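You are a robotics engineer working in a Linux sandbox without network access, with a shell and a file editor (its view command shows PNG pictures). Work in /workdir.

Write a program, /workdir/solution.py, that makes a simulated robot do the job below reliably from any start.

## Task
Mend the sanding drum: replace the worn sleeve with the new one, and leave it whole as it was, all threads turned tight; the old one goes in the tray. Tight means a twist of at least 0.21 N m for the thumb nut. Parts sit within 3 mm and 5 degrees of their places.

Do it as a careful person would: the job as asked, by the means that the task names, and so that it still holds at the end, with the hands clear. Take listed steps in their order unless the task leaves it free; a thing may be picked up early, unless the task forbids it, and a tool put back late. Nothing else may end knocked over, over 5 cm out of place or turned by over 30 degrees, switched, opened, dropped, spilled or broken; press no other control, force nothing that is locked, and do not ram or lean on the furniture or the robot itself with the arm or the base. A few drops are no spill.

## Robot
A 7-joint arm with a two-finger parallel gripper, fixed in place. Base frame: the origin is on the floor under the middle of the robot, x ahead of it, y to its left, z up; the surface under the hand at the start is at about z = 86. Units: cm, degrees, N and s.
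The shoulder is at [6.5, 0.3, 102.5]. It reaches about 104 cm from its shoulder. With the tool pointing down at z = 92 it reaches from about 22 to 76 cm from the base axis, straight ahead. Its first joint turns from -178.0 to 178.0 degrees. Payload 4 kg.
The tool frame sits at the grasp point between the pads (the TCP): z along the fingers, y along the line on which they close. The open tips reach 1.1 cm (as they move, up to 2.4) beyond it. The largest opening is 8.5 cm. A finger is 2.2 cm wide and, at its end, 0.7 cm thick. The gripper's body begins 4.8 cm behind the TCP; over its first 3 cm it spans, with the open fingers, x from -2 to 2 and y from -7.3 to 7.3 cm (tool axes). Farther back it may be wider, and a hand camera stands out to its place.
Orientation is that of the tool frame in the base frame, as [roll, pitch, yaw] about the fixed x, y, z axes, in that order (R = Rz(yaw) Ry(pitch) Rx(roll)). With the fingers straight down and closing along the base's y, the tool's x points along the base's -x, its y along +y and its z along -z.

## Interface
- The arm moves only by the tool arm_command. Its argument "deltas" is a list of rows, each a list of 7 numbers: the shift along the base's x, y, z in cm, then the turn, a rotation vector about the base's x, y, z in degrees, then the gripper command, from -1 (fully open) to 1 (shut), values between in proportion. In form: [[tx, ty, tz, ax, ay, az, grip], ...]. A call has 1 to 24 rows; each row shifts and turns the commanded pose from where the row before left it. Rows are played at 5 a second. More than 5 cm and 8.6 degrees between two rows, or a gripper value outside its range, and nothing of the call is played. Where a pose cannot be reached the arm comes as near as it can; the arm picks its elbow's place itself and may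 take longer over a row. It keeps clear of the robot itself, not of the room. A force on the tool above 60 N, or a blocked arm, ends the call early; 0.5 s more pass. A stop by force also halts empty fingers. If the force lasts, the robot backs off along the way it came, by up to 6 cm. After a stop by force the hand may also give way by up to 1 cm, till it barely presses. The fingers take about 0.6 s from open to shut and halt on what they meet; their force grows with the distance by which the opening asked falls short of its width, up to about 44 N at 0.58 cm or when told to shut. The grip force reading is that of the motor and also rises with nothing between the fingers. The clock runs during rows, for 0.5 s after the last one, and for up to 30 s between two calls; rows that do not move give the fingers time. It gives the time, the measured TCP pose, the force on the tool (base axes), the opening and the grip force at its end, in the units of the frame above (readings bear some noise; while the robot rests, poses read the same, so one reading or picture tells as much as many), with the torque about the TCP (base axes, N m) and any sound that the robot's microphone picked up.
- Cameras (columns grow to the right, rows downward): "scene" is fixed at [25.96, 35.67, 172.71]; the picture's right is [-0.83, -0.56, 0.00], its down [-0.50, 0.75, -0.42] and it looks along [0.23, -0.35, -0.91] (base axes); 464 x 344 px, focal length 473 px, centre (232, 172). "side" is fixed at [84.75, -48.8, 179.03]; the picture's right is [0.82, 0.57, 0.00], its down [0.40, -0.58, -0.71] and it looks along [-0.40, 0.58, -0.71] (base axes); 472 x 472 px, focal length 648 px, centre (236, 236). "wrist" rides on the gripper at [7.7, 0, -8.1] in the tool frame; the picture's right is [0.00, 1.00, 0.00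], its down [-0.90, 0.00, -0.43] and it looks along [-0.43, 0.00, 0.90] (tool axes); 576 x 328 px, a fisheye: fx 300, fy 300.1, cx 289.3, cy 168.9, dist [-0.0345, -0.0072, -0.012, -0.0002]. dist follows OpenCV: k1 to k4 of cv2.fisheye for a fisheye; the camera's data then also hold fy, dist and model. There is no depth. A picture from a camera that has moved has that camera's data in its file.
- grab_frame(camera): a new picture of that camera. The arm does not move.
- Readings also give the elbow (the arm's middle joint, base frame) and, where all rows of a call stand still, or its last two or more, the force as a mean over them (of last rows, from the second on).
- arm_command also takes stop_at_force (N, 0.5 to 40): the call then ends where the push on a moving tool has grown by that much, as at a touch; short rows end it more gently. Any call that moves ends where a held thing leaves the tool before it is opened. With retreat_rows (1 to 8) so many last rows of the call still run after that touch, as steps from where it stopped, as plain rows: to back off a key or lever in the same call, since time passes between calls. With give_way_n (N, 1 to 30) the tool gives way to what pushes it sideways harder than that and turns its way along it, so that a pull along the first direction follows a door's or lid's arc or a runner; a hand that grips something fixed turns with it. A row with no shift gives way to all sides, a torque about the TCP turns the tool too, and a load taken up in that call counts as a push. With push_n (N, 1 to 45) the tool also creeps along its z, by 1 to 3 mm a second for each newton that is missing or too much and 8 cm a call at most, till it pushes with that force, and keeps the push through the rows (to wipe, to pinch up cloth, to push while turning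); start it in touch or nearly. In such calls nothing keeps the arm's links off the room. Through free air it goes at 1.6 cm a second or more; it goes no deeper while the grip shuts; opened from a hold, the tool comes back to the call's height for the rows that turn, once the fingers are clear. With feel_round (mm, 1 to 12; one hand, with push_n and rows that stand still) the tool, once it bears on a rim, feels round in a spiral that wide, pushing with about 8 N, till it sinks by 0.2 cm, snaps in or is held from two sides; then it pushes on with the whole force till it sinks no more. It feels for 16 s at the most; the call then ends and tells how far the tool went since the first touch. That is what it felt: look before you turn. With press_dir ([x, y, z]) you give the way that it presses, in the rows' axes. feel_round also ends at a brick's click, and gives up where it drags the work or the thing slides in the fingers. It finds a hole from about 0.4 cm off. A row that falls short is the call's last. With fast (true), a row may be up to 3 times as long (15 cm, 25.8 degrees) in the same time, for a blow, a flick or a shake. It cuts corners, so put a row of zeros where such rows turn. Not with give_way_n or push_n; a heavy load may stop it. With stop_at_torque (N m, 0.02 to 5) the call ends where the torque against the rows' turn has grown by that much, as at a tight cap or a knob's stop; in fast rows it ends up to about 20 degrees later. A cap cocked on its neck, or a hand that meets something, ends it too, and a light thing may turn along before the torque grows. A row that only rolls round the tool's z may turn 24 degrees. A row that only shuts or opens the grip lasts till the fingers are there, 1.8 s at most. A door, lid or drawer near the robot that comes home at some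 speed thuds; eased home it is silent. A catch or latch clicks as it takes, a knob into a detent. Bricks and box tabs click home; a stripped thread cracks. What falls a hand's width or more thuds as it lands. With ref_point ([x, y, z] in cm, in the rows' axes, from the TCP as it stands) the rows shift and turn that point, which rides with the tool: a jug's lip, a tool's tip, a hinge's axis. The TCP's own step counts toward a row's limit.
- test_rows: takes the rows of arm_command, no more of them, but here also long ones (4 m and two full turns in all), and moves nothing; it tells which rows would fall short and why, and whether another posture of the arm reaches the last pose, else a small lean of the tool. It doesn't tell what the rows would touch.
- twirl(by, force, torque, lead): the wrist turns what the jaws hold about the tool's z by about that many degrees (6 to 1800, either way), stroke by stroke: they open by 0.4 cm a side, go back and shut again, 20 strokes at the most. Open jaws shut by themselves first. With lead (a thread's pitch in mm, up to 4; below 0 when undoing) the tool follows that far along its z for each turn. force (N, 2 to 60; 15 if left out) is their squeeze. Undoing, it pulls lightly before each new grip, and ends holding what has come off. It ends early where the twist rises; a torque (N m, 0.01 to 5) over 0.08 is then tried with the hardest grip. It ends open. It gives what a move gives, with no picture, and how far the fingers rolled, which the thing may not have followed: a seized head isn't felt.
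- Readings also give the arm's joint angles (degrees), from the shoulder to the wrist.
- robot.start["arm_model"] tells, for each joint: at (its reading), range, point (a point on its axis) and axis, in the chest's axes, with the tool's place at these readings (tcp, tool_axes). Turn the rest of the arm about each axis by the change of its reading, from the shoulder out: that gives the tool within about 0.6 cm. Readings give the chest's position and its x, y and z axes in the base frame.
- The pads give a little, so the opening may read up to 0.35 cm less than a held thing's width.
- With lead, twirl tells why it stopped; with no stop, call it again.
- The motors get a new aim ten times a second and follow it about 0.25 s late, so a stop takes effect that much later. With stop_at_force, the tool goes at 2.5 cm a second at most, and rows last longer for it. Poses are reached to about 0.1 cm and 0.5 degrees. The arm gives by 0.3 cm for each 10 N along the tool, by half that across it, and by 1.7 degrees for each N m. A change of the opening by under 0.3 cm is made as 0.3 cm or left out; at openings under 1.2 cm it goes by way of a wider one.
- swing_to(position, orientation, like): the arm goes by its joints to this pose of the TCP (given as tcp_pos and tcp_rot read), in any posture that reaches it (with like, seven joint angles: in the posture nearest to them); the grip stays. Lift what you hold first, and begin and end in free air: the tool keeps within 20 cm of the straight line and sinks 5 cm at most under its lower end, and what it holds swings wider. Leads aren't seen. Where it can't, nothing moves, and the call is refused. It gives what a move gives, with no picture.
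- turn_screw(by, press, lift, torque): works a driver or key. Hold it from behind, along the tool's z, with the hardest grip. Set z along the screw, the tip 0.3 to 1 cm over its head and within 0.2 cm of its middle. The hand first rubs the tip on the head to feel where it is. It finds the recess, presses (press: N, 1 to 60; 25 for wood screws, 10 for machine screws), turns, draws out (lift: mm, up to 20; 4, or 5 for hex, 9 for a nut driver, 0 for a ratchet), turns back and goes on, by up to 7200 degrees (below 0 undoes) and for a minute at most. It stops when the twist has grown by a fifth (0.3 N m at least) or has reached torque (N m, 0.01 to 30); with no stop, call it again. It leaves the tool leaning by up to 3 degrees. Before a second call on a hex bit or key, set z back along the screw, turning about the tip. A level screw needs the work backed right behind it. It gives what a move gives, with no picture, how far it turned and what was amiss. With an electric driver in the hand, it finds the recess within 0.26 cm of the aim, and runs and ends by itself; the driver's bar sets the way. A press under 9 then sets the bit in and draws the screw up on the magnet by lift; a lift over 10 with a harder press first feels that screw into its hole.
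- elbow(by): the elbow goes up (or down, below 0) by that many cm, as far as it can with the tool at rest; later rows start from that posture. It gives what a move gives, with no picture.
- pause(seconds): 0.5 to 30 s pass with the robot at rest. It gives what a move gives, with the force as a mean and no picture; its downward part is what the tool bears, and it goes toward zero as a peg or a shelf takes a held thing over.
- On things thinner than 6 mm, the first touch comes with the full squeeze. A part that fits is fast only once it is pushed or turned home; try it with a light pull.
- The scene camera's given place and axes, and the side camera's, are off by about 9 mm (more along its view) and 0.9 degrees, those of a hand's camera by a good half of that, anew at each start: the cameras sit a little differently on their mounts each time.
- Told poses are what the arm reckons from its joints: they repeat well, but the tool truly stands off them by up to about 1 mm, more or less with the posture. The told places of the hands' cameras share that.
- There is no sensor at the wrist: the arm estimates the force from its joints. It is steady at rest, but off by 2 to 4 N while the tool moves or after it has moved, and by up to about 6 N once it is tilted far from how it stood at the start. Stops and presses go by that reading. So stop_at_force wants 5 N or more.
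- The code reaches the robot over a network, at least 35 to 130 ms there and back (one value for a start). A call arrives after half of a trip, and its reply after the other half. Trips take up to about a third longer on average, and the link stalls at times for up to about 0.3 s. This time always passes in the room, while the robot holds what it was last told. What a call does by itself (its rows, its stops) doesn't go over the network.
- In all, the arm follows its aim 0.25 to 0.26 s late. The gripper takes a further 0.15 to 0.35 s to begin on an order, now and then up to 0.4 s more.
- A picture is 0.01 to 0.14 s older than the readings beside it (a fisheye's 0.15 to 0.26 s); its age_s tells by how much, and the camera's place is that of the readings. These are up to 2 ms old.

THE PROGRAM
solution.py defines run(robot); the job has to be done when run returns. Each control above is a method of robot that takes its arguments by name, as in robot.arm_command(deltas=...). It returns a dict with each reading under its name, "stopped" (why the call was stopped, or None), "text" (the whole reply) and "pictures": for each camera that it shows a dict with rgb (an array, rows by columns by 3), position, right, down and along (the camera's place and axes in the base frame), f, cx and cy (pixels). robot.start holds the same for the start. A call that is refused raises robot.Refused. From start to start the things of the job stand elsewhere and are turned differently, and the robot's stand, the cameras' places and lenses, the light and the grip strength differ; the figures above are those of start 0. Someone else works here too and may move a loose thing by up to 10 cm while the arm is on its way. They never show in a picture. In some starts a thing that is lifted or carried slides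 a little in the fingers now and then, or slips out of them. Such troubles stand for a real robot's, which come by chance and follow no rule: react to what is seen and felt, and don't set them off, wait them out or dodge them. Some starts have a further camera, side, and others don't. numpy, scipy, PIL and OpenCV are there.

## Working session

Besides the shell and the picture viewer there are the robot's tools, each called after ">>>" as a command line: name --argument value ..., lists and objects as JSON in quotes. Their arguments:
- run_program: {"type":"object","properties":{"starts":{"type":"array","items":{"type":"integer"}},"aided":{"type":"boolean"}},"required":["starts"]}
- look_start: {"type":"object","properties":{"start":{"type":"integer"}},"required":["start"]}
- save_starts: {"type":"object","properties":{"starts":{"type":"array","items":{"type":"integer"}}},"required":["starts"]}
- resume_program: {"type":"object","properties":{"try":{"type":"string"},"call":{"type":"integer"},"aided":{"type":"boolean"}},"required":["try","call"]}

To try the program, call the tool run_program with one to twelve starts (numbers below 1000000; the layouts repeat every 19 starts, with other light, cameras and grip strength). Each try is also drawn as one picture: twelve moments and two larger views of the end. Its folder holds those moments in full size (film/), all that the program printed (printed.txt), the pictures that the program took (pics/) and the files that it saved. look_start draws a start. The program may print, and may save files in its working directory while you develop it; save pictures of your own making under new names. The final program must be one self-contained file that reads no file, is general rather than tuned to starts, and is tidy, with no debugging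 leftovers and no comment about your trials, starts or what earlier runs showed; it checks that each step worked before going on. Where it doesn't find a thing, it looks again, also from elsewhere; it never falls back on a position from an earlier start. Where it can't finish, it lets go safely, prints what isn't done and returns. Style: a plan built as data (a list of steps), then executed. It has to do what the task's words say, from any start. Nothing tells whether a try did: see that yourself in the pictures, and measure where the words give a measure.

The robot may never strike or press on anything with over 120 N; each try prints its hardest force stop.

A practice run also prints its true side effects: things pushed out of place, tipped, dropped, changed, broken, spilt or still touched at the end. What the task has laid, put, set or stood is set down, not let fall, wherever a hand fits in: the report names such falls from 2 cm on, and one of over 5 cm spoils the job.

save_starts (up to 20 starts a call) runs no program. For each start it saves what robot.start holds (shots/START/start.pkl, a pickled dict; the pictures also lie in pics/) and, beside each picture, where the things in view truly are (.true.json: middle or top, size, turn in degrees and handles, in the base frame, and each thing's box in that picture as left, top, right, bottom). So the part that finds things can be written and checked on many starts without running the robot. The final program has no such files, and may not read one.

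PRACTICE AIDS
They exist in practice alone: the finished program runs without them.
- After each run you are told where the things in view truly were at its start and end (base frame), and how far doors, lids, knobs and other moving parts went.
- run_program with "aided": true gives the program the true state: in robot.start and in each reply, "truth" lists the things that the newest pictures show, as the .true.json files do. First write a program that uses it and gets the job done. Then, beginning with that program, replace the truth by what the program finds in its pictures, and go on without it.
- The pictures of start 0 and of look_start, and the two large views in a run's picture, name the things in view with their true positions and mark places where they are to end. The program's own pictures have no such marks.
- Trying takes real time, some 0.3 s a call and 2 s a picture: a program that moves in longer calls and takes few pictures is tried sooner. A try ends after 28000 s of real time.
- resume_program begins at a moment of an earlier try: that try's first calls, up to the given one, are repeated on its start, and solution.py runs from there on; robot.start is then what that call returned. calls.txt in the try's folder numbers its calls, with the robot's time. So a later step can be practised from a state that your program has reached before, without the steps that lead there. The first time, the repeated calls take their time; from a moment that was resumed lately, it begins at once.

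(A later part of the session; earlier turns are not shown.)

```bash
cd /workdir && cat src/b_vision.py
```

```text
# ---------------------------------------------------------------------------------------- seeing

# Ranges of hue, saturation and log brightness, each taken against the grey of the bench.
COLOURS = {
    "red": ((-20, 32), (0.25, 9), (-9, 9)),
    "brass": ((57, 115), (0.1, 9), (-9, 9)),
    "yellow": ((66, 100), (0.27, 9), (-1.2, 9)),
    "blue": ((200, 270), (0.14, 9), (-9, 9)),
    "mottled": ((12, 90), (0.025, 0.5), (-9, -0.12)),
    "steel": ((-60, 300), (0, 0.22), (-1.3, 9)),
}
GLOSSY = ("brass", "steel")  # these may also glare white


class View:
    """One picture of the hand's fisheye camera.

    `mount` corrects the camera's told place and axes; `fingers` are points on each finger, which hide the bench.
    """

    def __init__(self, picture, mount, fingers):
        self.picture = picture
        self.rgb = picture["rgb"].astype(np.float32)
        self.focal = np.array([picture["f"], picture.get("fy", picture["f"])])
        self.middle = np.array([picture["cx"], picture["cy"]])
        self.lens = [*np.asarray(picture["dist"])[::-1], 1.0]
        self.remount(mount)
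        self.open = np.ones(self.rgb.shape[:2], np.uint8)
        for finger in fingers:
            cv2.fillConvexPoly(self.open, cv2.convexHull(self.project(finger).astype(np.int32)), 0)
        smooth = cv2.GaussianBlur(self.rgb, (0, 0), 0.8)
        self.log = np.log(smooth + 8)
        dx, dy = (cv2.Sobel(self.log, cv2.CV_32F, *d, scale=1 / 8) for d in ((1, 0), (0, 1)))
        self.slope = np.sqrt((dx * dx + dy * dy).mean(2))
        twice = ((dx + 1j * dy) ** 2).mean(2) / (self.slope ** 2 + 0.012 ** 2)
        self.grain = np.dstack([twice.real, twice.imag]).astype(np.float32)
        tint = self.log[..., [0, 2]] - self.log[..., [1]]
        grey = (np.linalg.norm(tint, axis=2) < 0.3) & (smooth.min(2) > 90)
        if grey.sum() < 500:
            grey = smooth.min(2) >= np.median(smooth.min(2))
        self.tint = tint - np.median(tint[grey], axis=0)
        self.light = self.log[..., 1] - np.median(self.log[..., 1][grey])
        self.masks = {}

    def remount(self, mount):
        told = np.column_stack([self.picture[k] for k in ("right", "down", "along")])
        self.eye = np.asarray(self.picture["position"]) + told @ mount[:3]
        self.axes = told @ Rotation.from_rotvec(mount[3:], degrees=True).as_matrix()

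    def project(self, points):
        q = (points - self.eye) @ self.axes
        off = np.hypot(q[..., 0], q[..., 1]) + 1e-9
        angle = np.minimum(np.arctan2(off, q[..., 2]), 1.25)
        bent = angle * np.polyval(self.lens, angle * angle)
        return q[..., :2] * (bent / off)[..., None] * self.focal + self.middle

    def ground(self, pixels, z):
        """Where the rays of these pixels meet the level z."""
        m = (np.asarray(pixels, float) - self.middle) / self.focal
        angles = np.linspace(0, 1.25, 500)
        angle = np.interp(np.linalg.norm(m, axis=-1), angles * np.polyval(self.lens, angles ** 2), angles)
        ray = np.concatenate([unit(m) * np.sin(angle)[..., None], np.cos(angle)[..., None]], -1) @ self.axes.T
        return self.eye + ray * ((z - self.eye[2]) / np.minimum(ray[..., 2], -0.05))[..., None]

    def inside(self, pixels):
        size = np.array(self.rgb.shape[1::-1])
        lit = np.linalg.norm((pixels - self.middle) / self.focal, axis=-1) < 0.92
        return lit & np.all((pixels > 2) & (pixels < size - 3), axis=-1)

    def read(self, image, pixels, smooth=cv2.INTER_LINEAR):
        """The image's values at these pixels, zero outside it."""
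        flat = pixels.reshape(-1, 2).astype(np.float32)
        rows = np.resize(flat, (len(flat) // 1000 + 1, 1000, 2))
        values = cv2.remap(np.asarray(image, np.float32), rows, None, smooth)
        return values.reshape(-1, *image.shape[2:])[:len(flat)].reshape(pixels.shape[:-1] + image.shape[2:])

    def shows(self, colour):
        """Which pixels have this colour, with the light's cast taken out."""
        if colour not in self.masks:
            red, blue = self.tint[..., 0], self.tint[..., 1]
            measures = (np.degrees(np.arctan2(-blue, red)) + 60) % 360 - 60, np.hypot(red, blue), self.light
            mask = np.all([(m >= low) & (m <= high) for m, (low, high) in zip(measures, COLOURS[colour])], axis=0)
            if colour in GLOSSY:
                mask |= (self.rgb.min(2) > 200) & (self.light > 0.12)
            if colour == "mottled":
                detail = abs(self.light - cv2.GaussianBlur(self.light, (0, 0), 1.5))
                mask |= (measures[1] < 0.06) & (self.light < -0.05)
                mask &= cv2.GaussianBlur(np.minimum(detail, 0.03), (0, 0), 2.5) > 0.011
            self.masks[colour] = (mask & self.open).astype(np.float32)
        return self.masks[colour]


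def circle(pose, radius, level, count):
    """Points round a part's axis, with the outward direction at each."""
    first = unit(np.cross(pose.axis, [0.0, 1.0, 0.0] if abs(pose.axis[2]) > 0.5 else UP))
    turn = np.linspace(0, 2 * np.pi, count, endpoint=False)[:, None]
    out = np.cos(turn) * first + np.sin(turn) * np.cross(pose.axis, first)
    return pose.foot + level * pose.axis + radius * out, out


def hidden(part, pose, points, eye):
    """Which points the part itself hides from the eye."""
    steps = np.arange(0.08, 2 * part.radius + part.height / 2, 0.1)[:, None]
    path = points[:, None] - pose.foot + steps * unit(eye - points)[:, None]
    level = path @ pose.axis
    off = np.linalg.norm(path - level[..., None] * pose.axis, axis=2)
    return np.any([(off < r - 0.02) & (off > part.bore + 0.02) & (level > low + 0.02) & (level < high - 0.02)
                   for r, low, high in part.tiers], axis=(0, 2))


def outline(part, pose, eye):
    """The part's edges as seen from the eye: points, and the direction of the edge at each."""
    facing = (eye - pose.foot) @ pose.axis > part.height / 2
    rims = [(r, level) for r, low, high in part.tiers for level in (low, high)]
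    points, along = [], []
    for radius, level in rims + [(part.bore, part.height if facing else 0.0)]:
        rim, out = circle(pose, radius, level, 60 if radius > 0.5 else 40)
        if part.bore < radius < part.radius and abs(unit(eye - pose.foot) @ pose.axis) > 0.7:
            shows = (out * (eye - rim)).sum(1) > 0  # a boss's far edge is lost against the face behind it
            rim, out = rim[shows], out[shows]
        points.append(rim)
        along.append(np.cross(pose.axis, out))
    sideways = eye - pose.foot - ((eye - pose.foot) @ pose.axis) * pose.axis
    for radius, low, high in part.tiers:
        cos = radius / np.linalg.norm(sideways)
        if cos < 0.8 and high - low > 1:
            levels = np.arange(low + 0.3, high - 0.2, 0.25)[:, None]
            for sin in np.array([-1, 1]) * np.sqrt(1 - cos * cos):
                out = cos * unit(sideways) + sin * np.cross(pose.axis, unit(sideways))
                points.append(pose.foot + radius * out + levels * pose.axis)
                along.append(np.tile(pose.axis, (len(levels), 1)))
    points, along = np.vstack(points), np.vstack(along)
    seen = ~hidden(part, pose, points, eye)
    return points[seen], along[seen]


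def across(view, points, along):
    """The points' pixels, and the direction across the edge at each."""
    pixels = view.project(points)
    run = unit(view.project(points + 0.02 * along) - pixels)
    return pixels, run[..., ::-1] * [1, -1]


def edge_match(view, pixels, normals):
    """For each pixel: 1 where the picture has an edge that runs as expected, about 0 on plain ground."""
    twice = np.stack([normals[..., 0] ** 2 - normals[..., 1] ** 2, 2 * normals[..., 0] * normals[..., 1]], -1)
    return (view.read(view.grain, pixels) * twice).sum(-1)


def trace(view, points, along, reach):
    """Looks across each expected edge for the real one. Gives which were found, where, and the normals."""
    pixels, normals = across(view, points, along)
    steps = np.arange(-reach - 1.5, reach + 1.6, 0.25)
    lines = view.read(view.rgb, pixels[:, None] + steps[:, None] * normals[:, None], cv2.INTER_CUBIC)
    rise = np.linalg.norm(ndimage.gaussian_filter1d(lines, 3, axis=1, order=1, mode="nearest"), axis=2)
    before, here, after = rise[:, :-2], rise[:, 1:-1], rise[:, 2:]
    steps = steps[1:-1]
    crests = here * (here > before) * (here >= after) * (abs(steps) <= reach) * np.exp(-1.5 * (steps / reach) ** 2)
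    best = (np.arange(len(pixels)), crests.argmax(1))
    bend = np.minimum(before[best] - 2 * here[best] + after[best], -1e-9)
    shift = steps[best[1]] + 0.125 * (before[best] - after[best]) / bend
    found = (crests[best] > 0.4) & view.inside(pixels)
    return found, (pixels + shift[:, None] * normals)[found], normals[found]


def fit(view, part, pose, shifts, turns=(), reaches=(4, 2.5, 1.5, 1.5)):
    """Moves the pose along `shifts` and about `turns` till the part's edges lie on the picture's."""
    shifts, turns = np.reshape(shifts, (-1, 3)), np.reshape(turns, (-1, 3))
    for reach in reaches:
        points, along = outline(part, pose, view.eye)
        found, pixels, normals = trace(view, points, along, reach)
        if found.sum() < 15:
            break
        pivot = pose.foot + part.height * pose.axis

        def moved(x, these):
            return Rotation.from_rotvec(x[len(shifts):] @ turns).apply(these - pivot) + pivot + x[:len(shifts)] @ shifts

        def misfit(x):
            return np.append(((view.project(moved(x, points[found])) - pixels) * normals).sum(1), 0.5 * x)

        x = least_squares(misfit, np.zeros(len(shifts) + len(turns)), loss="cauchy", f_scale=reach / 4).x
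        foot, top = moved(x, np.array([pose.foot, pose.foot + pose.axis]))
        pose = Pose(foot, top - foot)
    return pose


def skin(part, pose, eye, hollow):
    """Points on the part's surface that the eye sees."""
    rings = [(r, low + share * (high - low)) for r, low, high in part.tiers for share in (0.3, 0.7)]
    if part.bore < 1:
        rings += [(r, level) for outer, *levels in part.tiers for r in (0.65, outer - 0.2) for level in levels]
    elif hollow:
        rings += [(part.bore, level) for _, level in rings]
    points = np.vstack([circle(pose, r, level, 24)[0] for r, level in rings])
    return points[~hidden(part, pose, points, eye)]


def edge_likeness(view, part, pose, hollow=True):
    """How well the picture's edges agree with the part in this pose: up to 1."""
    points, along = outline(part, pose, view.eye)
    pixels, normals = across(view, points, along)
    if len(pixels) < 20 or view.inside(pixels).mean() < 0.8:
        return 0.0
    match = edge_match(view, pixels, normals)
    off = np.linalg.norm(np.cross(points - pose.foot, pose.axis), axis=1)
    outer = match[off > part.bore + 0.01].mean()
    radii = [r for r, _, _ in part.tiers]
    if abs(pose.axis[2]) > 0.9 and (hollow or part.bore > 1):
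        radii.append(part.bore)
    rims = [match[on].mean() for on in (abs(off - r) < 0.01 for r in radii) if on.sum() > 20]
    return (outer + min(outer, *rims)) / 2 if rims else outer


def likeness(view, part, pose, hollow=True):
    """The likeness of its edges, but 0 if the colour is wrong."""
    coloured = view.shows(part.colour)
    surface = view.project(skin(part, pose, view.eye, hollow))
    in_sight = view.read(view.open, surface).sum()
    if in_sight < max(10, len(surface) / 2) or view.read(coloured, surface).sum() < 0.55 * in_sight:
        return 0.0
    facing = Pose(part.middle(pose), unit(view.eye - pose.foot))
    around = circle(facing, np.hypot(part.radius, part.height / 2) + 0.3, 0, 36)[0]
    if part is COLLAR and view.read(coloured, view.project(around)).mean() > 0.6:
        return 0.0
    return edge_likeness(view, part, pose, hollow)


def level_grid(centre, reach, step, z):
    line = np.arange(-reach, reach + step / 2, step)
    x, y = np.meshgrid(centre[0] + line, centre[1] + line, indexing="ij")
    return np.dstack([x, y, np.full_like(x, z)])


def peaks(score, grid, least, count):
    """The places of the highest peaks of a score on a grid."""
    cells = np.argwhere((score == ndimage.maximum_filter(score, 9)) & (score > least))
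    return [grid[i, j, :2] for i, j in sorted(cells, key=lambda cell: -score[tuple(cell)])[:count]]


def ring_places(view, rings, centre, reach, count):
    """The places near `centre` that look most like level circles (radius, z) about one upright axis."""
    step = 0.1
    total = 0
    for radius, z in rings:
        border = round(radius / step) + 3
        grid = level_grid(centre, round(reach / step) * step + border * step, step, z)
        flat = cv2.GaussianBlur(view.read(view.log, view.project(grid)), (0, 0), 0.7)
        dx, dy = (cv2.Sobel(flat, cv2.CV_32F, *d, scale=1 / 8) for d in ((1, 0), (0, 1)))
        twice = ((dx + 1j * dy) ** 2).mean(2) / ((dx * dx + dy * dy).mean(2) + 0.015 ** 2)
        offsets = np.arange(-border, border + 1)
        spoke = offsets[None, :] + 1j * offsets[:, None]
        weight = np.exp(-0.5 * ((abs(spoke) - radius / step) / 0.8) ** 2)
        kernel = weight / weight.sum() * np.exp(2j * np.angle(spoke))
        score = cv2.filter2D(twice.real, -1, kernel.real) + cv2.filter2D(twice.imag, -1, kernel.imag)
        inner = np.s_[border:-border, border:-border]
        total = total + score[inner] * view.inside(view.project(grid[inner]))
    return peaks(total, grid[inner], 0.15 * len(rings), count)


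def patch_places(view, part, floor, centre, reach, count):
    """The places near `centre` where a patch of the part's colour and size stands out."""
    step, size = 0.2, np.sqrt(part.radius * (part.radius + 2 * part.height / np.pi) / 2)
    grid = level_grid(centre, reach + 3 * size, step, floor + min(part.radius, part.height))
    pixels = view.project(grid)
    flat = view.read(view.shows(part.colour), pixels) * view.inside(pixels)
    score = ndimage.gaussian_filter(flat, 0.6 * size / step) - ndimage.gaussian_filter(flat, 1.6 * size / step)
    return peaks(score * (apart(grid, centre) < reach + size), grid, 0.18, count)


def tilted_near(view, part, xy, floor, tilt):
    """The two poses at this tilt near xy whose edges agree best with the picture, as (match, pose)."""
    shifts = level_grid((0, 0), 0.49 * part.radius, 0.07 * part.radius, 0).reshape(-1, 1, 3)
    found = []
    for heading in range(0, 180 if part.plain and tilt == 90 else 360, 15):
        pose = part.resting(xy, floor, tilt, heading)
        points, along = outline(part, pose, view.eye)
        pixels, normals = across(view, points[::2], along[::2])
        steps = view.project(pose.foot + shifts) - view.project(pose.foot)
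        scores = edge_match(view, pixels + steps, normals).mean(1)
        found.append((scores.max(), Pose(pose.foot + shifts[scores.argmax(), 0], pose.axis)))
    return sorted(found, key=lambda f: -f[0])[:2]


def rests_near(view, part, floor, centre, reach, tilts):
    """The poses on this floor near `centre` that are most like the part at these tilts, as (score, pose)."""
    count = 6 if reach > 3 else 2
    radius, low, high = max(part.tiers)
    flat = []
    for tilt in {0, 180} & set(tilts):
        rings = [(radius, floor + (part.height - low if tilt else high)), (part.bore, floor + part.height)]
        flat += [part.resting(xy, floor, tilt) for xy in ring_places(view, rings, centre, reach, count)]
    tilted = []
    for tilt in set(tilts) - {0, 180}:
        if part.colour == "steel":
            places = [part.middle(pose) for pose in flat if pose.stands][:count // 2]
        else:
            places = patch_places(view, part, floor, centre, reach, count // 2) + [centre[:2]] * (reach < 3)
        tilted += [found for xy in places for found in tilted_near(view, part, xy, floor, tilt)]
    tilted = [pose for _, pose in sorted(tilted, key=lambda f: -f[0])[:2 * count]]
    poses = [fit(view, part, start, LEVEL, reaches=(2.5, 1.5, 1.5)) for start in flat]
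    poses += [fit(view, part, start, LEVEL, [UP]) for start in tilted]
    return [(likeness(view, part, pose) - 0.04 * (5 < pose.tilt < 175), pose) for pose in poses]


def likeliest(found, least):
    return max((f for f in found if f[0] > least), key=lambda f: f[0], default=None)


def spot(view, part, floor, centre, reach, tilts=(0,)):
    """The part resting on this floor near `centre` at one of these tilts, as (score, pose), or None."""
    return likeliest(rests_near(view, part, floor, centre, reach, tilts), 0.4)


def spot_roughly(view, part, floor, centre, reach):
    """Like `spot`, for a camera that may be nearer or farther than it is told; the pose is the apparent one."""
    starts = [found for off in np.arange(-2.4, 2.5, 0.6)
              for found in rests_near(view, part, floor + off, centre, reach, (0,))]
    poses = [fit(view, part, pose, np.eye(3)) for _, pose in sorted(starts, key=lambda f: -f[0])[:3]]
    return likeliest([(likeness(view, part, pose), pose) for pose in poses], 0.4)


def propped_near(view, part, centre, reach):
    """The poses near `centre` that are most like the part leaning on or lying on top of something."""
    starts = rests_near(view, part, BENCH, centre, reach, part.rests + part.leans)
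    for floor in (BENCH + 1.4, BLOCK_TOP):
        starts += rests_near(view, part, floor, centre, reach, {0, 180} & set(part.rests))
    found = []
    for _, start in sorted(starts, key=lambda f: -f[0])[:6]:
        pose = fit(view, part, start, np.eye(3), circle(start, 1, 0, 4)[1][:2])
        if BENCH - 0.05 * np.linalg.norm(view.eye - pose.foot) < part.lowest(pose) < BLOCK_TOP + 1.5:
            found.append((likeness(view, part, pose) - 0.08, pose))
    return found


def calibrate(views, poses):
    """From views of the seated nut all round: the camera's true mounting, and the drum's axis."""
    top = NUT.seat + NUT.height
    rims = []
    for view, pose in zip(views, poses):
        for index, radius in enumerate((NUT.radius, NUT.bore)):
            points, out = circle(pose, radius, NUT.height, 60)
            rims.append((view, index, trace(view, points, np.cross(UP, out), 2.5)[1]))

    def misfit(x):
        for view in views:
            view.remount(x[:6])
        gaps = [np.linalg.norm(view.ground(pixels, top)[:, :2] - x[6:8], axis=1) - x[8 + index]
                for view, index, pixels in rims]
        return np.concatenate([*gaps, 0.1 * x[:6]])

    guess = [0] * 6 + [*np.mean([pose.foot[:2] for pose in poses], axis=0), NUT.radius, NUT.bore]
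    x = least_squares(misfit, guess, loss="soft_l1", f_scale=0.03).x
    return x[:6], x[6:8], np.median(abs(misfit(x)))


def bare_bench(view, centre):
    """Which pixels show bare bench: plain grey ground that is joined to the ground round `centre`."""
    plain = (ndimage.maximum_filter(view.slope, 3) < 0.035) & (np.linalg.norm(view.tint, axis=2) < 0.17)
    plain = plain & (view.light > -1.0) & view.open
    drum = np.vstack([circle(upright(centre, z), PLATE.radius + 0.4, 0, 24)[0] for z in (BENCH, DRUM_TOP + 1.5)])
    cv2.fillConvexPoly(plain, cv2.convexHull(view.project(drum).astype(np.int32)), 0)
    patches, count = ndimage.label(plain)
    ring = view.project(np.vstack([circle(upright(centre, BENCH), r, 0, 90)[0] for r in (8, 10, 12, 14)]))
    hits = view.read(patches, ring[view.inside(ring)], cv2.INTER_NEAREST).astype(int)
    keep = np.bincount(hits, minlength=count + 1) >= 12
    keep[0] = False
    return ndimage.binary_dilation(keep[patches], iterations=2)


class Relief:
    """The most that anything on the bench can be high: a ray that reaches bare bench passed through air."""
    STEP, REACH = 0.5, 42.0
    LEVELS = np.array([0, 0.8, 1.6, 2.4, 3.2, 4, 5, 6, 7, 8, 10, 12, 14, 17])

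    def __init__(self, centre):
        self.centre = np.array(centre[:2])
        self.grid = level_grid(centre, self.REACH, self.STEP, BENCH)
        self.air = np.zeros((len(self.LEVELS), *self.grid.shape[:2]), bool)
        self.bare = self.air[0]  # where the newest picture shows bare bench
        self.times_bare = np.zeros(self.bare.shape, int)

    def add(self, view):
        bare = bare_bench(view, self.centre)
        layers = (view.project(self.grid + level * UP) for level in self.LEVELS)
        air = np.array([view.inside(pixels) & (view.read(bare, pixels) > 0.99) for pixels in layers])
        self.air, self.bare = self.air | air, air[0]
        self.times_bare += self.bare

    def was_bare(self, xy, radius):
        """Whether most of the bench round xy has been seen bare at some time."""
        near = self.air[0][apart(self.grid, xy) < radius]
        return 2 * near.sum() > near.size

    def off_bench(self):
        """Where the bench has ended, as far as it has been seen."""
        patches, _ = ndimage.label(ndimage.binary_opening(self.times_bare > 2, iterations=2))
        top = np.argwhere(patches == np.bincount(patches.ravel())[1:].argmax() + 1)[:, ::-1].astype(np.int32)
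        hull = cv2.fillConvexPoly(np.zeros(patches.shape, np.uint8), cv2.convexHull(top), 1)
        return ~ndimage.binary_erosion(hull, iterations=2)

    def heights(self):
        """Things stand on the bench, so each ends under the lowest air above its place."""
        return BENCH + np.where(self.air.any(0), self.LEVELS[self.air.argmax(0)], self.LEVELS[-1])

    def overhung(self):
        """Where something may hang over the bench, since no ray has passed through the air up there."""
        return (np.maximum.accumulate(self.air) & ~self.air)[(self.LEVELS > 7) & (self.LEVELS < 15)].any(0)


def spot_tray(view, centre, reach):
    """The yellow tray near `centre`, or None."""
    step = 0.15
    grid = level_grid(centre, reach + TRAY_SIDE, step, TRAY_RIM - 0.3)
    pixels = view.project(grid)
    yellow = (view.read(view.shows("yellow"), pixels) > 0.5) & view.inside(pixels)
    patches, count = ndimage.label(ndimage.binary_opening(ndimage.binary_closing(yellow, iterations=1)))
    for label in np.flatnonzero(np.bincount(patches.ravel())[1:] * step ** 2 > 25) + 1:
        cells = np.argwhere(patches == label).astype(np.float32)
        middle, sides, heading = cv2.minAreaRect(cells)
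        filled = cv2.contourArea(cv2.convexHull(cells)) / (sides[0] * sides[1])
        if filled > 0.88 and np.all(abs(np.array(sides) * step - TRAY_SIDE - 0.3) < 1.2):
            return Tray(grid[0, 0, :2] + np.array(middle) * step, heading)
    return None
```

```bash
cd /workdir && cat src/c_arm.py; sed -n 1,330p src/d_job.py
```

```text
# --------------------------------------------------------------------------------------- the arm

OPEN = 8.5
TRAVEL = SPINDLE_TOP + 6.8  # at this height whatever the hand holds clears the spindle
GIVE = 0.03                 # how far the arm gives along the tool for each newton
ELBOW_LOW = BENCH + 38      # an elbow below this is raised, to keep the upper arm off tall things


def attitude(heading, lean):
    """The tool pointing down with its camera toward `heading`; `lean` swings the fingers toward that side."""
    return Rotation.from_euler("ZYX", [heading, -lean, 180], degrees=True)


def tip_reach(gap):
    """How far the fingertips stand beyond the TCP; they swing on their links as they close."""
    return np.sqrt(5.715 ** 2 - (gap / 2 - 0.55) ** 2) - 3.25


def hand_shape(gap):
    """Points on the outside of the fingers, the gripper's body, the wrist and the camera, in tool axes."""
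    half, tip = gap / 2, tip_reach(gap)
    finger = [(x, half + out, tip - back) for x in (0, 1.1) for out, back in ((0, 0), (0.7, 0), (1.1, 1), (1.5, 2))]
    knuckle = max(6.2, half + 3.1)
    body = [(1.6, half + 2.7, tip - 4), (0, half + 2.7, tip - 4), (2, max(5.5, half + 3.1), -4.8), (2, 3.5, -4.8),
            (2, 0, -4.8), (2, knuckle, -6.3), (0, knuckle, -6.3), (2, knuckle, -7.8), (4, 3.5, -7.8)]
    wrist = [(4 if z > -13 else 4.7) * bearing(turn) + z * UP for turn in (0, 45, 90) for z in np.arange(-7.8, -33, -3)]
    camera = [(x, y, -6.3) for x in (6, 8, 10) for y in (-2, 0, 2)]
    mirrored = [(sx * x, sy * y, z) for x, y, z in finger + body + wrist for sx in (-1, 1) for sy in (-1, 1)]
    return np.array(mirrored + camera)


def grip_place(part, pose, heading, lean):
    """Where the TCP has to be for the pads to take the part, with the fingertips clear of what it rests on."""
    if pose.stands:
        anchor, lowest = pose.foot + (part.tips + 0.7) * UP, pose.foot[2] + part.tips
    else:
        anchor, lowest = pose.foot + np.mean(max(part.tiers)[1:]) * pose.axis, part.lowest(pose) + 0.2
    fingers = attitude(heading, lean).apply(UP)
    tips = anchor + 0.7 * fingers
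    tips[2] = max(tips[2], lowest + 1.1 * abs(np.sin(np.radians(lean))))
    return tips - tip_reach(part.width if pose.stands else 2 * part.radius) * fingers


class Arm:
    """Moves to absolute poses. Keeps the newest reading, and `aim`, the pose that the robot is told to hold."""

    def __init__(self, robot):
        self.robot = robot
        self.mount = np.zeros(6)
        self.took(robot.start)
        self.asked_gap = self.gap
        model, chest = robot.start["arm_model"], np.array(robot.start["chest position"])
        joints = np.array(model["point"])
        self.shoulder = chest + [*joints[0, :2], joints[1, 2]]
        self.upper, self.fore = np.linalg.norm(joints[[3, 5]] - joints[[1, 3]], axis=1)
        self.hand = np.linalg.norm(model["tcp"] - joints[5])

    def took(self, reply):
        self.reply = reply
        self.place = np.array(reply["tcp_pos"], float)
        self.turn = Rotation.from_euler("xyz", reply["tcp_rot"], degrees=True)
        self.gap = reply["finger_gap"]
        self.aim = self.place, self.turn
        return reply

    @property
    def heading(self):
        """Counted on from the arm's own direction, as far as the wrist is wound."""
        return wrapped(self.aim[1].as_euler("ZYX", degrees=True)[0],
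                       self.azimuth(self.place) + self.reply["joint angles"][6])

    @property
    def lean(self):
        return -self.aim[1].as_euler("ZYX", degrees=True)[1]

    @property
    def grips(self):
        return self.reply["gripper_force"] > 5

    def azimuth(self, place):
        return np.degrees(np.arctan2(place[1] - self.shoulder[1], place[0] - self.shoulder[0]))

    def reaches(self, place, fingers):
        """Whether the arm, elbow up, gets there with the fingers pointing that way and room left in its joints."""
        wrist = place - self.hand * fingers - self.shoulder
        span = np.linalg.norm(wrist)
        if not 0.45 < span / (self.upper + self.fore) < 0.985:
            return False
        dip = np.arccos((self.fore ** 2 + span ** 2 - self.upper ** 2) / (2 * self.fore * span))
        rise = np.arcsin(wrist[2] / span) - dip
        forearm = np.cos(rise) * unit(wrist * [1, 1, 0]) + np.sin(rise) * UP
        return forearm @ fingers > np.cos(np.radians(110))

    def gets_down_to(self, place, fingers):
        return self.reaches(place, fingers) and self.reaches(np.array([*place[:2], TRAVEL]), fingers)

    def play(self, rows, **options):
        """Plays rows of (shift, turn) with the present grip; gives why it stopped, or None."""
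        grip = float(np.clip(1 - 2 * self.asked_gap / OPEN, -1, 1))
        for first in range(0, len(rows), 24):
            chunk = np.array(rows[first:first + 24], float)
            (start, turn), shift = self.aim, chunk[:, :3].sum(0)
            reply = self.took(self.robot.arm_command(deltas=[[*row, grip] for row in chunk.tolist()], **options))
            if reply["stopped"]:
                if "line" in reply["stopped"] and np.allclose(chunk[:, 3:], 0):
                    self.aim = start + unit(shift) * (unit(shift) @ (self.place - start)), self.turn
                return reply["stopped"]
            if "out of reach" in reply["text"]:
                return "out of reach"
            for row in chunk:
                turn = Rotation.from_rotvec(row[3:], degrees=True) * turn
            if (turn * self.turn.inv()).magnitude() > np.radians(2):
                turn = self.turn
            if "push_n" in options:
                self.aim = self.place - GIVE * options["push_n"] * UP, turn
            else:
                self.aim = start + shift, turn
        return None

    def move(self, place, heading=None, lean=0, pace=3.0, **options):
        """Goes in a straight line, `pace` cm a row, then rests. Gives why it stopped, or None."""
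        start, turn = self.aim
        here = np.array([self.heading, self.lean])
        there = here if heading is None else np.array([heading, lean])
        skew = (turn * attitude(*here).inv()).as_rotvec(degrees=True)
        lengths = np.linalg.norm(place - start) / pace, np.linalg.norm(there - here) / 6, np.linalg.norm(skew) / 2
        shares = np.linspace(0, 1, int(max(lengths)) + 2)
        turns = [turn if heading is None else
                 Rotation.from_rotvec((1 - share) * skew, degrees=True) * attitude(*here + share * (there - here))
                 for share in shares]
        rows = [[*(place - start) * shares[1], *(b * a.inv()).as_rotvec(degrees=True)]
                for a, b in zip(turns, turns[1:])]
        return self.play(rows + [[0] * 6] * 2, **options)

    def glide(self, place, heading, lean):
        """A long move. Where the hand leans far the elbow sinks, so it goes in legs and raises it between them."""
        here, there = np.array([*self.aim[0], self.heading, self.lean]), np.array([*place, heading, lean])
        legs = 1 if max(lean, self.lean) < 30 else int(max(abs(there - here) / [8, 8, 8, 25, 15])) + 1
        for pose in np.linspace(here, there, legs + 1)[1:]:
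            stopped = self.move(pose[:3], *pose[3:])
            if stopped:
                return stopped
            if self.reply["elbow"][2] < ELBOW_LOW:
                self.took(self.robot.elbow(by=20))
        return None

    def go(self, place, heading=None, lean=0, pace=3.0):
        """A move through free air, which has to arrive."""
        stopped = self.move(place, heading, lean, pace)
        miss = np.linalg.norm(self.place - place)
        if miss > 0.3:
            self.aim = self.place, self.aim[1]
        if stopped or miss > 0.8:
            raise Trouble(f"the arm did not arrive ({stopped or 'it fell short'})")

    def go_exactly(self, place, heading, lean):
        """The joints stick on small shifts, so the last stretch is repeated from above till it ends on the spot."""
        self.go(place, heading, lean, pace=1.5)
        for _ in range(6):
            if apart(self.place, place) < 0.045:
                return
            back, down = [*0.7 * (place - self.place)[:2], 0.5, 0, 0, 0], [0, 0, -0.25, 0, 0, 0]
            stopped = self.play([back, [0] * 6, down, down, [0] * 6])
            if stopped:
                raise Trouble(f"the arm did not arrive ({stopped})")

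    def roll(self, heading, place=None, step=24, **options):
        """Turns the upright tool about its own axis, on its way to `place`. Gives why it stopped, or None."""
        start, turn = self.aim
        count = max(int(np.ceil(abs(heading - self.heading) / step)), 1)
        square = [0, 0, 0, *(attitude(self.heading, 0) * turn.inv()).as_rotvec(degrees=True)]
        row = np.array([*(np.zeros(3) if place is None else place - start), 0, 0, heading - self.heading]) / count
        return self.play([square] + [row] * count + [[0] * 6] * 2, **options)

    def at_height(self, z):
        return np.array([*self.aim[0][:2], z])

    def lower(self, z, force=8, pace=0.5):
        """Straight down to z, or till something bears. Gives whether something did."""
        goal, touched_at = self.at_height(z), None
        while stopped := self.move(goal, pace=pace, stop_at_force=force):
            if "force" not in stopped:
                raise Trouble(f"the arm did not arrive ({stopped})")
            if touched_at is not None and touched_at - self.place[2] < 0.2:
                return True
            touched_at, pace = self.place[2], min(pace, 0.2)
        return self.place[2] > z + (0.35 if touched_at is None else 0.15)

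    def rise(self, z, pace=2.0):
        if self.aim[0][2] < z - 0.2:
            self.go(self.at_height(z), pace=pace)

    def fingers(self, gap):
        if gap != self.asked_gap:
            self.asked_gap = gap
            self.play([[0] * 6] * 3)

    def swing(self, place, heading, lean):
        """Goes there by the joints, into the posture with the elbow up and the wrist unwound."""
        azimuth = self.azimuth(place)
        self.took(self.robot.swing_to(
            position=[float(v) for v in place],
            orientation=[float(v) for v in attitude(heading, lean).as_euler("xyz", degrees=True)],
            like=[float(azimuth), 20, 0, 70, 0, 70, float(heading - azimuth)]))
        self.aim = place, attitude(heading, lean)

    def look(self):
        shape = hand_shape(self.gap)
        fingers = [self.place + self.turn.apply(shape[(shape[:, 2] > -6) & (side * shape[:, 1] > 0)])
                   for side in (-1, 1)]
        self.view = View(self.robot.grab_frame(camera="wrist")["pictures"]["wrist"], self.mount, fingers)
        return self.view


# --------------------------------------------------------------------------------------- the job

STROKE = 240                        # how far the hand turns the nut with one grip
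STROKES = 15                        # more than the thread is long
LEAD = THREAD_PITCH * STROKE / 360  # how far the nut travels in a stroke
TWIST = 1.5 * TIGHT                 # the twist that is asked for, since the wrist reads it only roughly
PLAY = 1.6                          # how much wider than a part the fingers open to get round it
HEADINGS = np.arange(-150, 151, 15)
LEANS = np.arange(-35, 76, 10)


class Job:
    """What is known about the bench, and the steps that the plan is made of."""

    def __init__(self, robot):
        self.arm = Arm(robot)
        self.axis = None     # of the drum, as (x, y)
        self.relief = None
        self.tray = None
        self.poses = {}      # where each part that is not in the hand was last seen
        self.lost = set()    # parts that are no longer there
        self.fallen = set()  # parts that have to be stood on a free spot before they are used
        self.tried = []      # where, and at which heading, the hand has worked in vain or on a fallen part
        self.held = None
        self.in_hand = None  # the held part's pose in tool axes

    # -- getting about

    def travel(self, place, heading, lean):
        """Up, across above everything, and down to `place` if that is lower."""
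        arm = self.arm
        near = apart(place, arm.place) < 1.2 and abs(heading - arm.heading) < 5 and abs(lean - arm.lean) < 3
        arm.rise(place[2] if near else TRAVEL)
        above = np.array([*place[:2], max(place[2], arm.aim[0][2] if near else TRAVEL)])
        stopped = arm.glide(above, heading, lean)
        if stopped == "out of reach":
            halfway = arm.shoulder + 46 * bearing(arm.azimuth(place)) + 8 * UP
            for leg in (halfway, arm.heading, 0), (halfway, heading, 0), (above, heading, lean):
                stopped = arm.glide(*leg)
        if stopped:
            raise Trouble(f"the arm did not arrive ({stopped})")
        if place[2] < above[2] - 0.2 and arm.lower(place[2], force=12):
            raise Trouble("something is in the way")

    def vantage(self, xy, height=38.0):
        """A pose from which the camera looks straight down on xy, or as near to that as the arm gets."""
        arm = self.arm
        heading = arm.azimuth(xy)
        place = np.array([*xy[:2], BENCH + height - 10.6]) - 3.5 * bearing(heading)
        toward = 1 if apart(place, arm.shoulder) < 50 else -1
        for _ in range(50):
            if arm.reaches(place, attitude(heading, 25).apply(UP)):
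                break
            place = place + toward * bearing(heading)
        return place, heading, 25

    def overview(self, xy, height=38.0):
        self.travel(*self.vantage(xy, height))
        view = self.arm.look()
        if self.relief:
            self.relief.add(view)
        return view

    def sweep(self):
        """Places to look down on that cover the bench before the arm, from the middle outward."""
        fan = [(52, 15), (42, 15), (62, 15), (55, 40), (55, -10), (42, 45), (42, -20), (66, 35), (66, -10),
               (55, 70), (55, -45)]
        return [(self.arm.shoulder + radius * bearing(azimuth))[:2] for radius, azimuth in fan]

    def on_drum(self, part):
        pose = self.poses.get(part)
        return pose is not None and apart(pose.foot, self.axis) < 0.6 and pose.foot[2] > BLOCK_TOP + 0.5

    def heights(self, without=None):
        """A map of how high things stand, with the known ones entered as they are."""
        heights, grid = self.relief.heights(), self.relief.grid
        loose = {part: pose for part, pose in self.poses.items() if part not in self.lost and not self.on_drum(part)}
        heights[self.relief.off_bench() & (apart(grid, self.by_drum(-22, 3)) < 14)] = BENCH  # between arm and bench
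        heights[(apart(grid, self.axis) < 7.5) & (heights > BLOCK_TOP)] = BLOCK_TOP
        for part, pose in loose.items():
            under = apart(grid, part.middle(pose)) < part.radius + 0.8
            heights[under] = np.minimum(heights[under], round(part.lowest(pose), 1))
        if self.tray:
            depth = self.tray.depth(grid)
            heights[(depth > -2.5) & (heights > BENCH) | (depth > -0.3)] = TRAY_RIM
            heights[depth > 0.7] = TRAY_FLOOR
        for part, pose in loose.items():
            if part is not without:
                middle = part.middle(pose)
                heights[apart(grid, middle) < part.radius + 0.3] = 2 * middle[2] - part.lowest(pose)
        heights[apart(grid, self.axis) < PLATE.radius + 0.2] = DRUM_TOP + 0.4
        heights[apart(grid, self.axis) < NUT.radius + 0.2] = NUT.seat + NUT.height
        return heights

    def wary(self, heights):
        """The same map with a margin round everything, and with whatever may overhang."""
        return ndimage.maximum_filter(np.where(self.relief.overhung(), np.maximum(heights, TRAVEL), heights), 5)

    def room(self, heights, points):
        """How high each point is above what stands under it on the bench."""
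        cells = np.round((points[:, :2] - self.relief.grid[0, 0, :2]) / Relief.STEP).astype(int)
        under = heights[tuple(np.clip(cells, 0, len(heights) - 1).T)]
        return np.where(under > TRAY_FLOOR, np.clip(points[:, 2] - under, -2, 0.4), 0.4)

    def roomiest(self, part, gap, options):
        """Of options (cost, place, heading, lean, ...), the one that is best for its room round the hand.

        The fingertips may come down where the map is in doubt, since they go by touch; the rest may not.
        """
        arm = self.arm
        heights = self.heights(without=part)
        wary = self.wary(heights)
        shape = hand_shape(gap)
        tips, camera = shape[:, 2] > -1, shape[:, 0] > 5
        best, most = None, -np.inf
        for cost, *option in options:
            place, heading, lean = option[:3]
            turn = attitude(heading, lean).as_matrix()
            if not arm.gets_down_to(place, turn[:, 2]):
                continue
            points = place + shape @ turn.T
            room, margin = self.room(heights, points), self.room(wary, points)
            if room[~tips].min() < -0.8 or np.any(room[apart(points, self.axis) < WORN.radius] < 0):
                continue
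            score = (2 * room.min() + 15 * room[tips].mean() + 0.5 * margin[~camera].min() + margin[camera].mean()
                     - cost - 0.002 * abs(heading - arm.azimuth(place)) - 0.002 * abs(heading - arm.heading))
            if score > most:
                best, most = option, score
        if best is None:
            raise Trouble(f"there is no room for the hand at the {part.name}")
        return best

    def reluctance(self, xy, heading):
        """A cost for each time that the hand has already tried the same there."""
        return 3 * sum(apart(place, xy) < 2 and abs(wrapped(2 * (heading - old))) < 40 for place, old in self.tried)

    def opening(self, part):
        """How wide the fingers open to get round the part."""
        if part in self.fallen:
            return min(np.hypot(2 * part.radius, part.height) + 1.3, OPEN)
        return part.width + PLAY

    def grips_for(self, part, pose):
        """Ways (cost, heading, lean, pose) to take the part: from above, or so that it can be turned upright."""
        ahead = self.arm.azimuth(pose.foot)
        for way in part.readings(pose):
            for heading in ahead + HEADINGS:
                for lean in (0, 8, 16, 24, 32):
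                    regrip = lean > 0 and part is NUT and part not in self.fallen
                    yield 0.04 * lean + 3 * regrip + (0 if way.stands else 10), heading, lean, way
            if way.stands:
                continue
            along = wrapped(np.degrees(np.arctan2(way.axis[1], way.axis[0])) + np.array([0, 180]), ahead)
            for heading in ahead + HEADINGS if way.tilt > 160 else np.clip(along, ahead - 168, ahead + 168):
                for lean in LEANS[:-1]:
                    needed = wrapped(lean + way.pitch(heading), 20)
                    release = np.clip(needed, LEANS[0], LEANS[-1])
                    yield (lean ** 2 + release ** 2) / 5000 + 0.08 * abs(needed - release), heading, lean, way

    def best_grip(self, part, pose):
        """The tool's place, heading and lean for taking the part, and the pose in which that grip reads it."""
        options = []
        for cost, heading, lean, way in self.grips_for(part, pose):
            place = grip_place(part, way, heading, lean)
            cost += self.reluctance(pose.foot, heading)
            options += [(cost + 2.5 * abs(shift), place + shift * bearing(heading), heading, lean, way)
                        for shift in (0, -0.6, 0.6)]
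        return self.roomiest(part, self.opening(part), options)

    # -- finding things

    def find_drum(self):
        """Finds the thumb nut, then views it all round to fix both the drum's axis and the camera's mounting."""
        arm = self.arm
        arm.swing(*self.vantage(self.sweep()[0]))
        arm.fingers(OPEN)
        for xy in self.sweep():
            far = self.overview(xy)
            seen = spot(far, NUT, NUT.seat, xy, 26)
            if seen:
                above = self.overview(seen[1].foot)
                seen = spot_roughly(above, NUT, NUT.seat, seen[1].foot, 3)
            if seen and seen[0] > 0.65:
                break
        else:
            raise Trouble("the drum is not in sight")
        guess = upright(seen[1].foot, NUT.seat).foot
        heading = arm.azimuth(guess)
        views, poses = [], []
        for turn, clear, aside in [(0, 6.5, 0), (-90, 6.5, 0), (-90, 3.8, 0), (0, 3.8, -4), (0, 3.8, 4),
                                   (90, 3.8, 0), (90, 6.5, 0), (0, 3.8, 0)]:
            arm.go(guess + (NUT.height + clear) * UP + aside * bearing(heading + 90), heading + turn)
            view = arm.look()
            seen = spot_roughly(view, NUT, NUT.seat, guess, 3)
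            if seen:
                views.append(view)
                poses.append(seen[1])
        if len(views) < 6:
            raise Trouble("the thumb nut was not made out from close by")
        mount, axis, misfit = calibrate(views, poses)
        if misfit > 0.04:
            raise Trouble("the views of the thumb nut do not agree")
        arm.mount, self.axis, self.relief = mount, axis, Relief(axis)
        for view in [far, above, *views]:
            view.remount(mount)
            self.relief.add(view)
        self.poses = {part: upright(axis, part.seat) for part in (NUT, COLLAR, PLATE, WORN)}

    def by_drum(self, beyond, left):
        """A place near the drum, as the arm sees it."""
        ahead = self.arm.azimuth(self.axis)
        return self.axis + (beyond * bearing(ahead) + left * bearing(ahead + 90))[:2]

    def survey(self):
        """Learns what stands round the drum, and finds the tray and the new sleeve."""
        near = [self.by_drum(*offset) for offset in ((0, -13), (-17, -22), (-20, 8), (0, 15))]
        for index, xy in enumerate(near + self.sweep()):
            view = self.overview(xy)
            if index < len(near) - 1:
                continue
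            self.tray = spot_tray(view, xy, 26) or self.tray
            sleeve = spot(view, NEW, BENCH, xy, 28)
            if sleeve:
                self.poses[NEW] = sleeve[1]
            if self.tray and NEW in self.poses:
                return
        raise Trouble("the tray or the new sleeve is not in sight")

    def find_tray(self):
        """Ends with a view of the tray from above, or from short of it where a held part would hide it."""
        for xy in [self.tray.middle, *self.sweep()]:
            short = self.by_drum(-12 if self.held else 0, 0) - self.axis
            tray = spot_tray(self.overview(xy + short), xy, 24)
            if tray and apart(tray.middle, xy) > 4:
                tray = spot_tray(self.overview(tray.middle + short), tray.middle, 12)
            if tray:
                self.tray = tray
                return
            self.park()
        raise Trouble("the tray is not in sight")

    def doubt(self, part, pose):
        """How much less likely it is the part, for lying where something else of its colour may be."""
        xy = part.middle(pose)
        if apart(xy, self.axis) < WORN.radius + 0.3 and xy[2] < DRUM_TOP:
            return 1.0
        if apart(xy, self.axis) < 6.5:
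            return 0.0
        if self.tray.depth(xy) > -1.5:
            return 0.15 * (part is NUT)
        return 0.15 * (not self.relief.was_bare(xy, part.radius + 1))

    def sight(self, view, part, xy, reach):
        """The loose part's likeliest pose near xy, whatever it rests on and however it lies; or None."""
        floor = TRAY_FLOOR if self.tray.depth(xy) > 0 else BENCH

        def ways():
            if part not in self.fallen:
                yield rests_near(view, part, floor, xy, reach, (0,))
            yield rests_near(view, part, floor, xy, reach, part.rests)
            for ledge, radius in (BLOCK_TOP, 6.5), (DRUM_TOP + 0.4, 3):
                if part.bore < 1 and apart(xy, self.axis) < reach + radius:
                    area = (xy, reach) if reach < radius else (self.axis, radius)
                    yield [(score, pose) for score, pose in rests_near(view, part, ledge, *area, part.rests)
                           if 2 < apart(part.middle(pose), self.axis) < radius]
            if part in self.fallen:
                yield propped_near(view, part, xy, reach)

        found = []
        for way in ways():
            found += [(score - self.doubt(part, pose), pose) for score, pose in way]
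            if likeliest(found, 0.72 if part in self.fallen else 0.6):
                break
        score, pose = likeliest(found, 0.42 if reach > 15 or part is NUT else 0.48) or (0, None)
        log("sight", part.name, reach, score, pose and (part.middle(pose), round(pose.tilt), round(np.degrees(np.arctan2(*pose.axis[1::-1])))))
        return pose

    def look_on_drum(self, part):
        """The part's pose if it is on the drum, at any height; else None. Ends with the hand above the drum."""
        poses = [upright(self.axis, z) for z in np.arange(part.seat - 0.3, SPINDLE_TOP + 0.1, 0.1)]
        for turn in (0, 75, -75):
            self.travel(np.array([*self.axis, TRAVEL]), self.arm.azimuth(self.axis) + turn, 0)
            view = self.arm.look()
            scores = [likeness(view, part, pose, hollow=False) for pose in poses]
            z = fit(view, part, poses[np.argmax(scores)], [UP], reaches=(1.5, 1.5)).foot[2]
            log("on drum", part.name, max(scores), z - part.seat)
            if max(scores) > (0.58 if part.plain else 0.4):
                return upright(self.axis, part.seat if z - part.seat < (0.3 if part is NUT else 0.5) else z)
        return None

    def close_look(self, part, guess):
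        """Goes above where the part would be gripped, and gives its pose if it is seen there; else None."""
        for _ in range(3):
            xy = part.middle(guess)
            self.poses[part] = guess
            self.lost.discard(part)
            try:
                place, heading, lean, _ = self.best_grip(part, upright(xy, part.lowest(guess)))
            except Trouble:
                return None
            self.travel(place + 6 * UP, heading, lean)
            view = self.arm.look()
            guess = self.sight(view, part, xy, 1.5) or self.sight(view, part, xy, 12)
            if guess is None:
                self.tried.append((xy, heading))
            if guess is None or apart(part.middle(guess), xy) < 1:
                return guess
        return None

    def locate(self, part):
        """Looks for a part where it was last seen, then all round. Ends with the open hand above it."""
        last = self.poses[part]
        self.arm.fingers(part.width + PLAY)
        round_about = [last.foot + 11 * bearing(self.arm.azimuth(last.foot) + turn) for turn in (180, 90, -90)]

        def looks():
            if self.on_drum(part) or part in self.lost and apart(last.foot, self.axis) < 3:
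                yield self.look_on_drum(part)
            elif part not in self.lost:
                yield self.close_look(part, last)
            for xy in [last.foot, *round_about, *self.sweep()]:
                self.lost.add(part)
                view = self.overview(xy, 32)
                self.tray = spot_tray(view, xy, 20) or self.tray
                guess = self.sight(view, part, xy, 22)
                yield guess and self.close_look(part, guess)
            yield self.look_on_drum(part)

        pose = next(filter(None, looks()), None)
        self.poses[part] = pose or last
```

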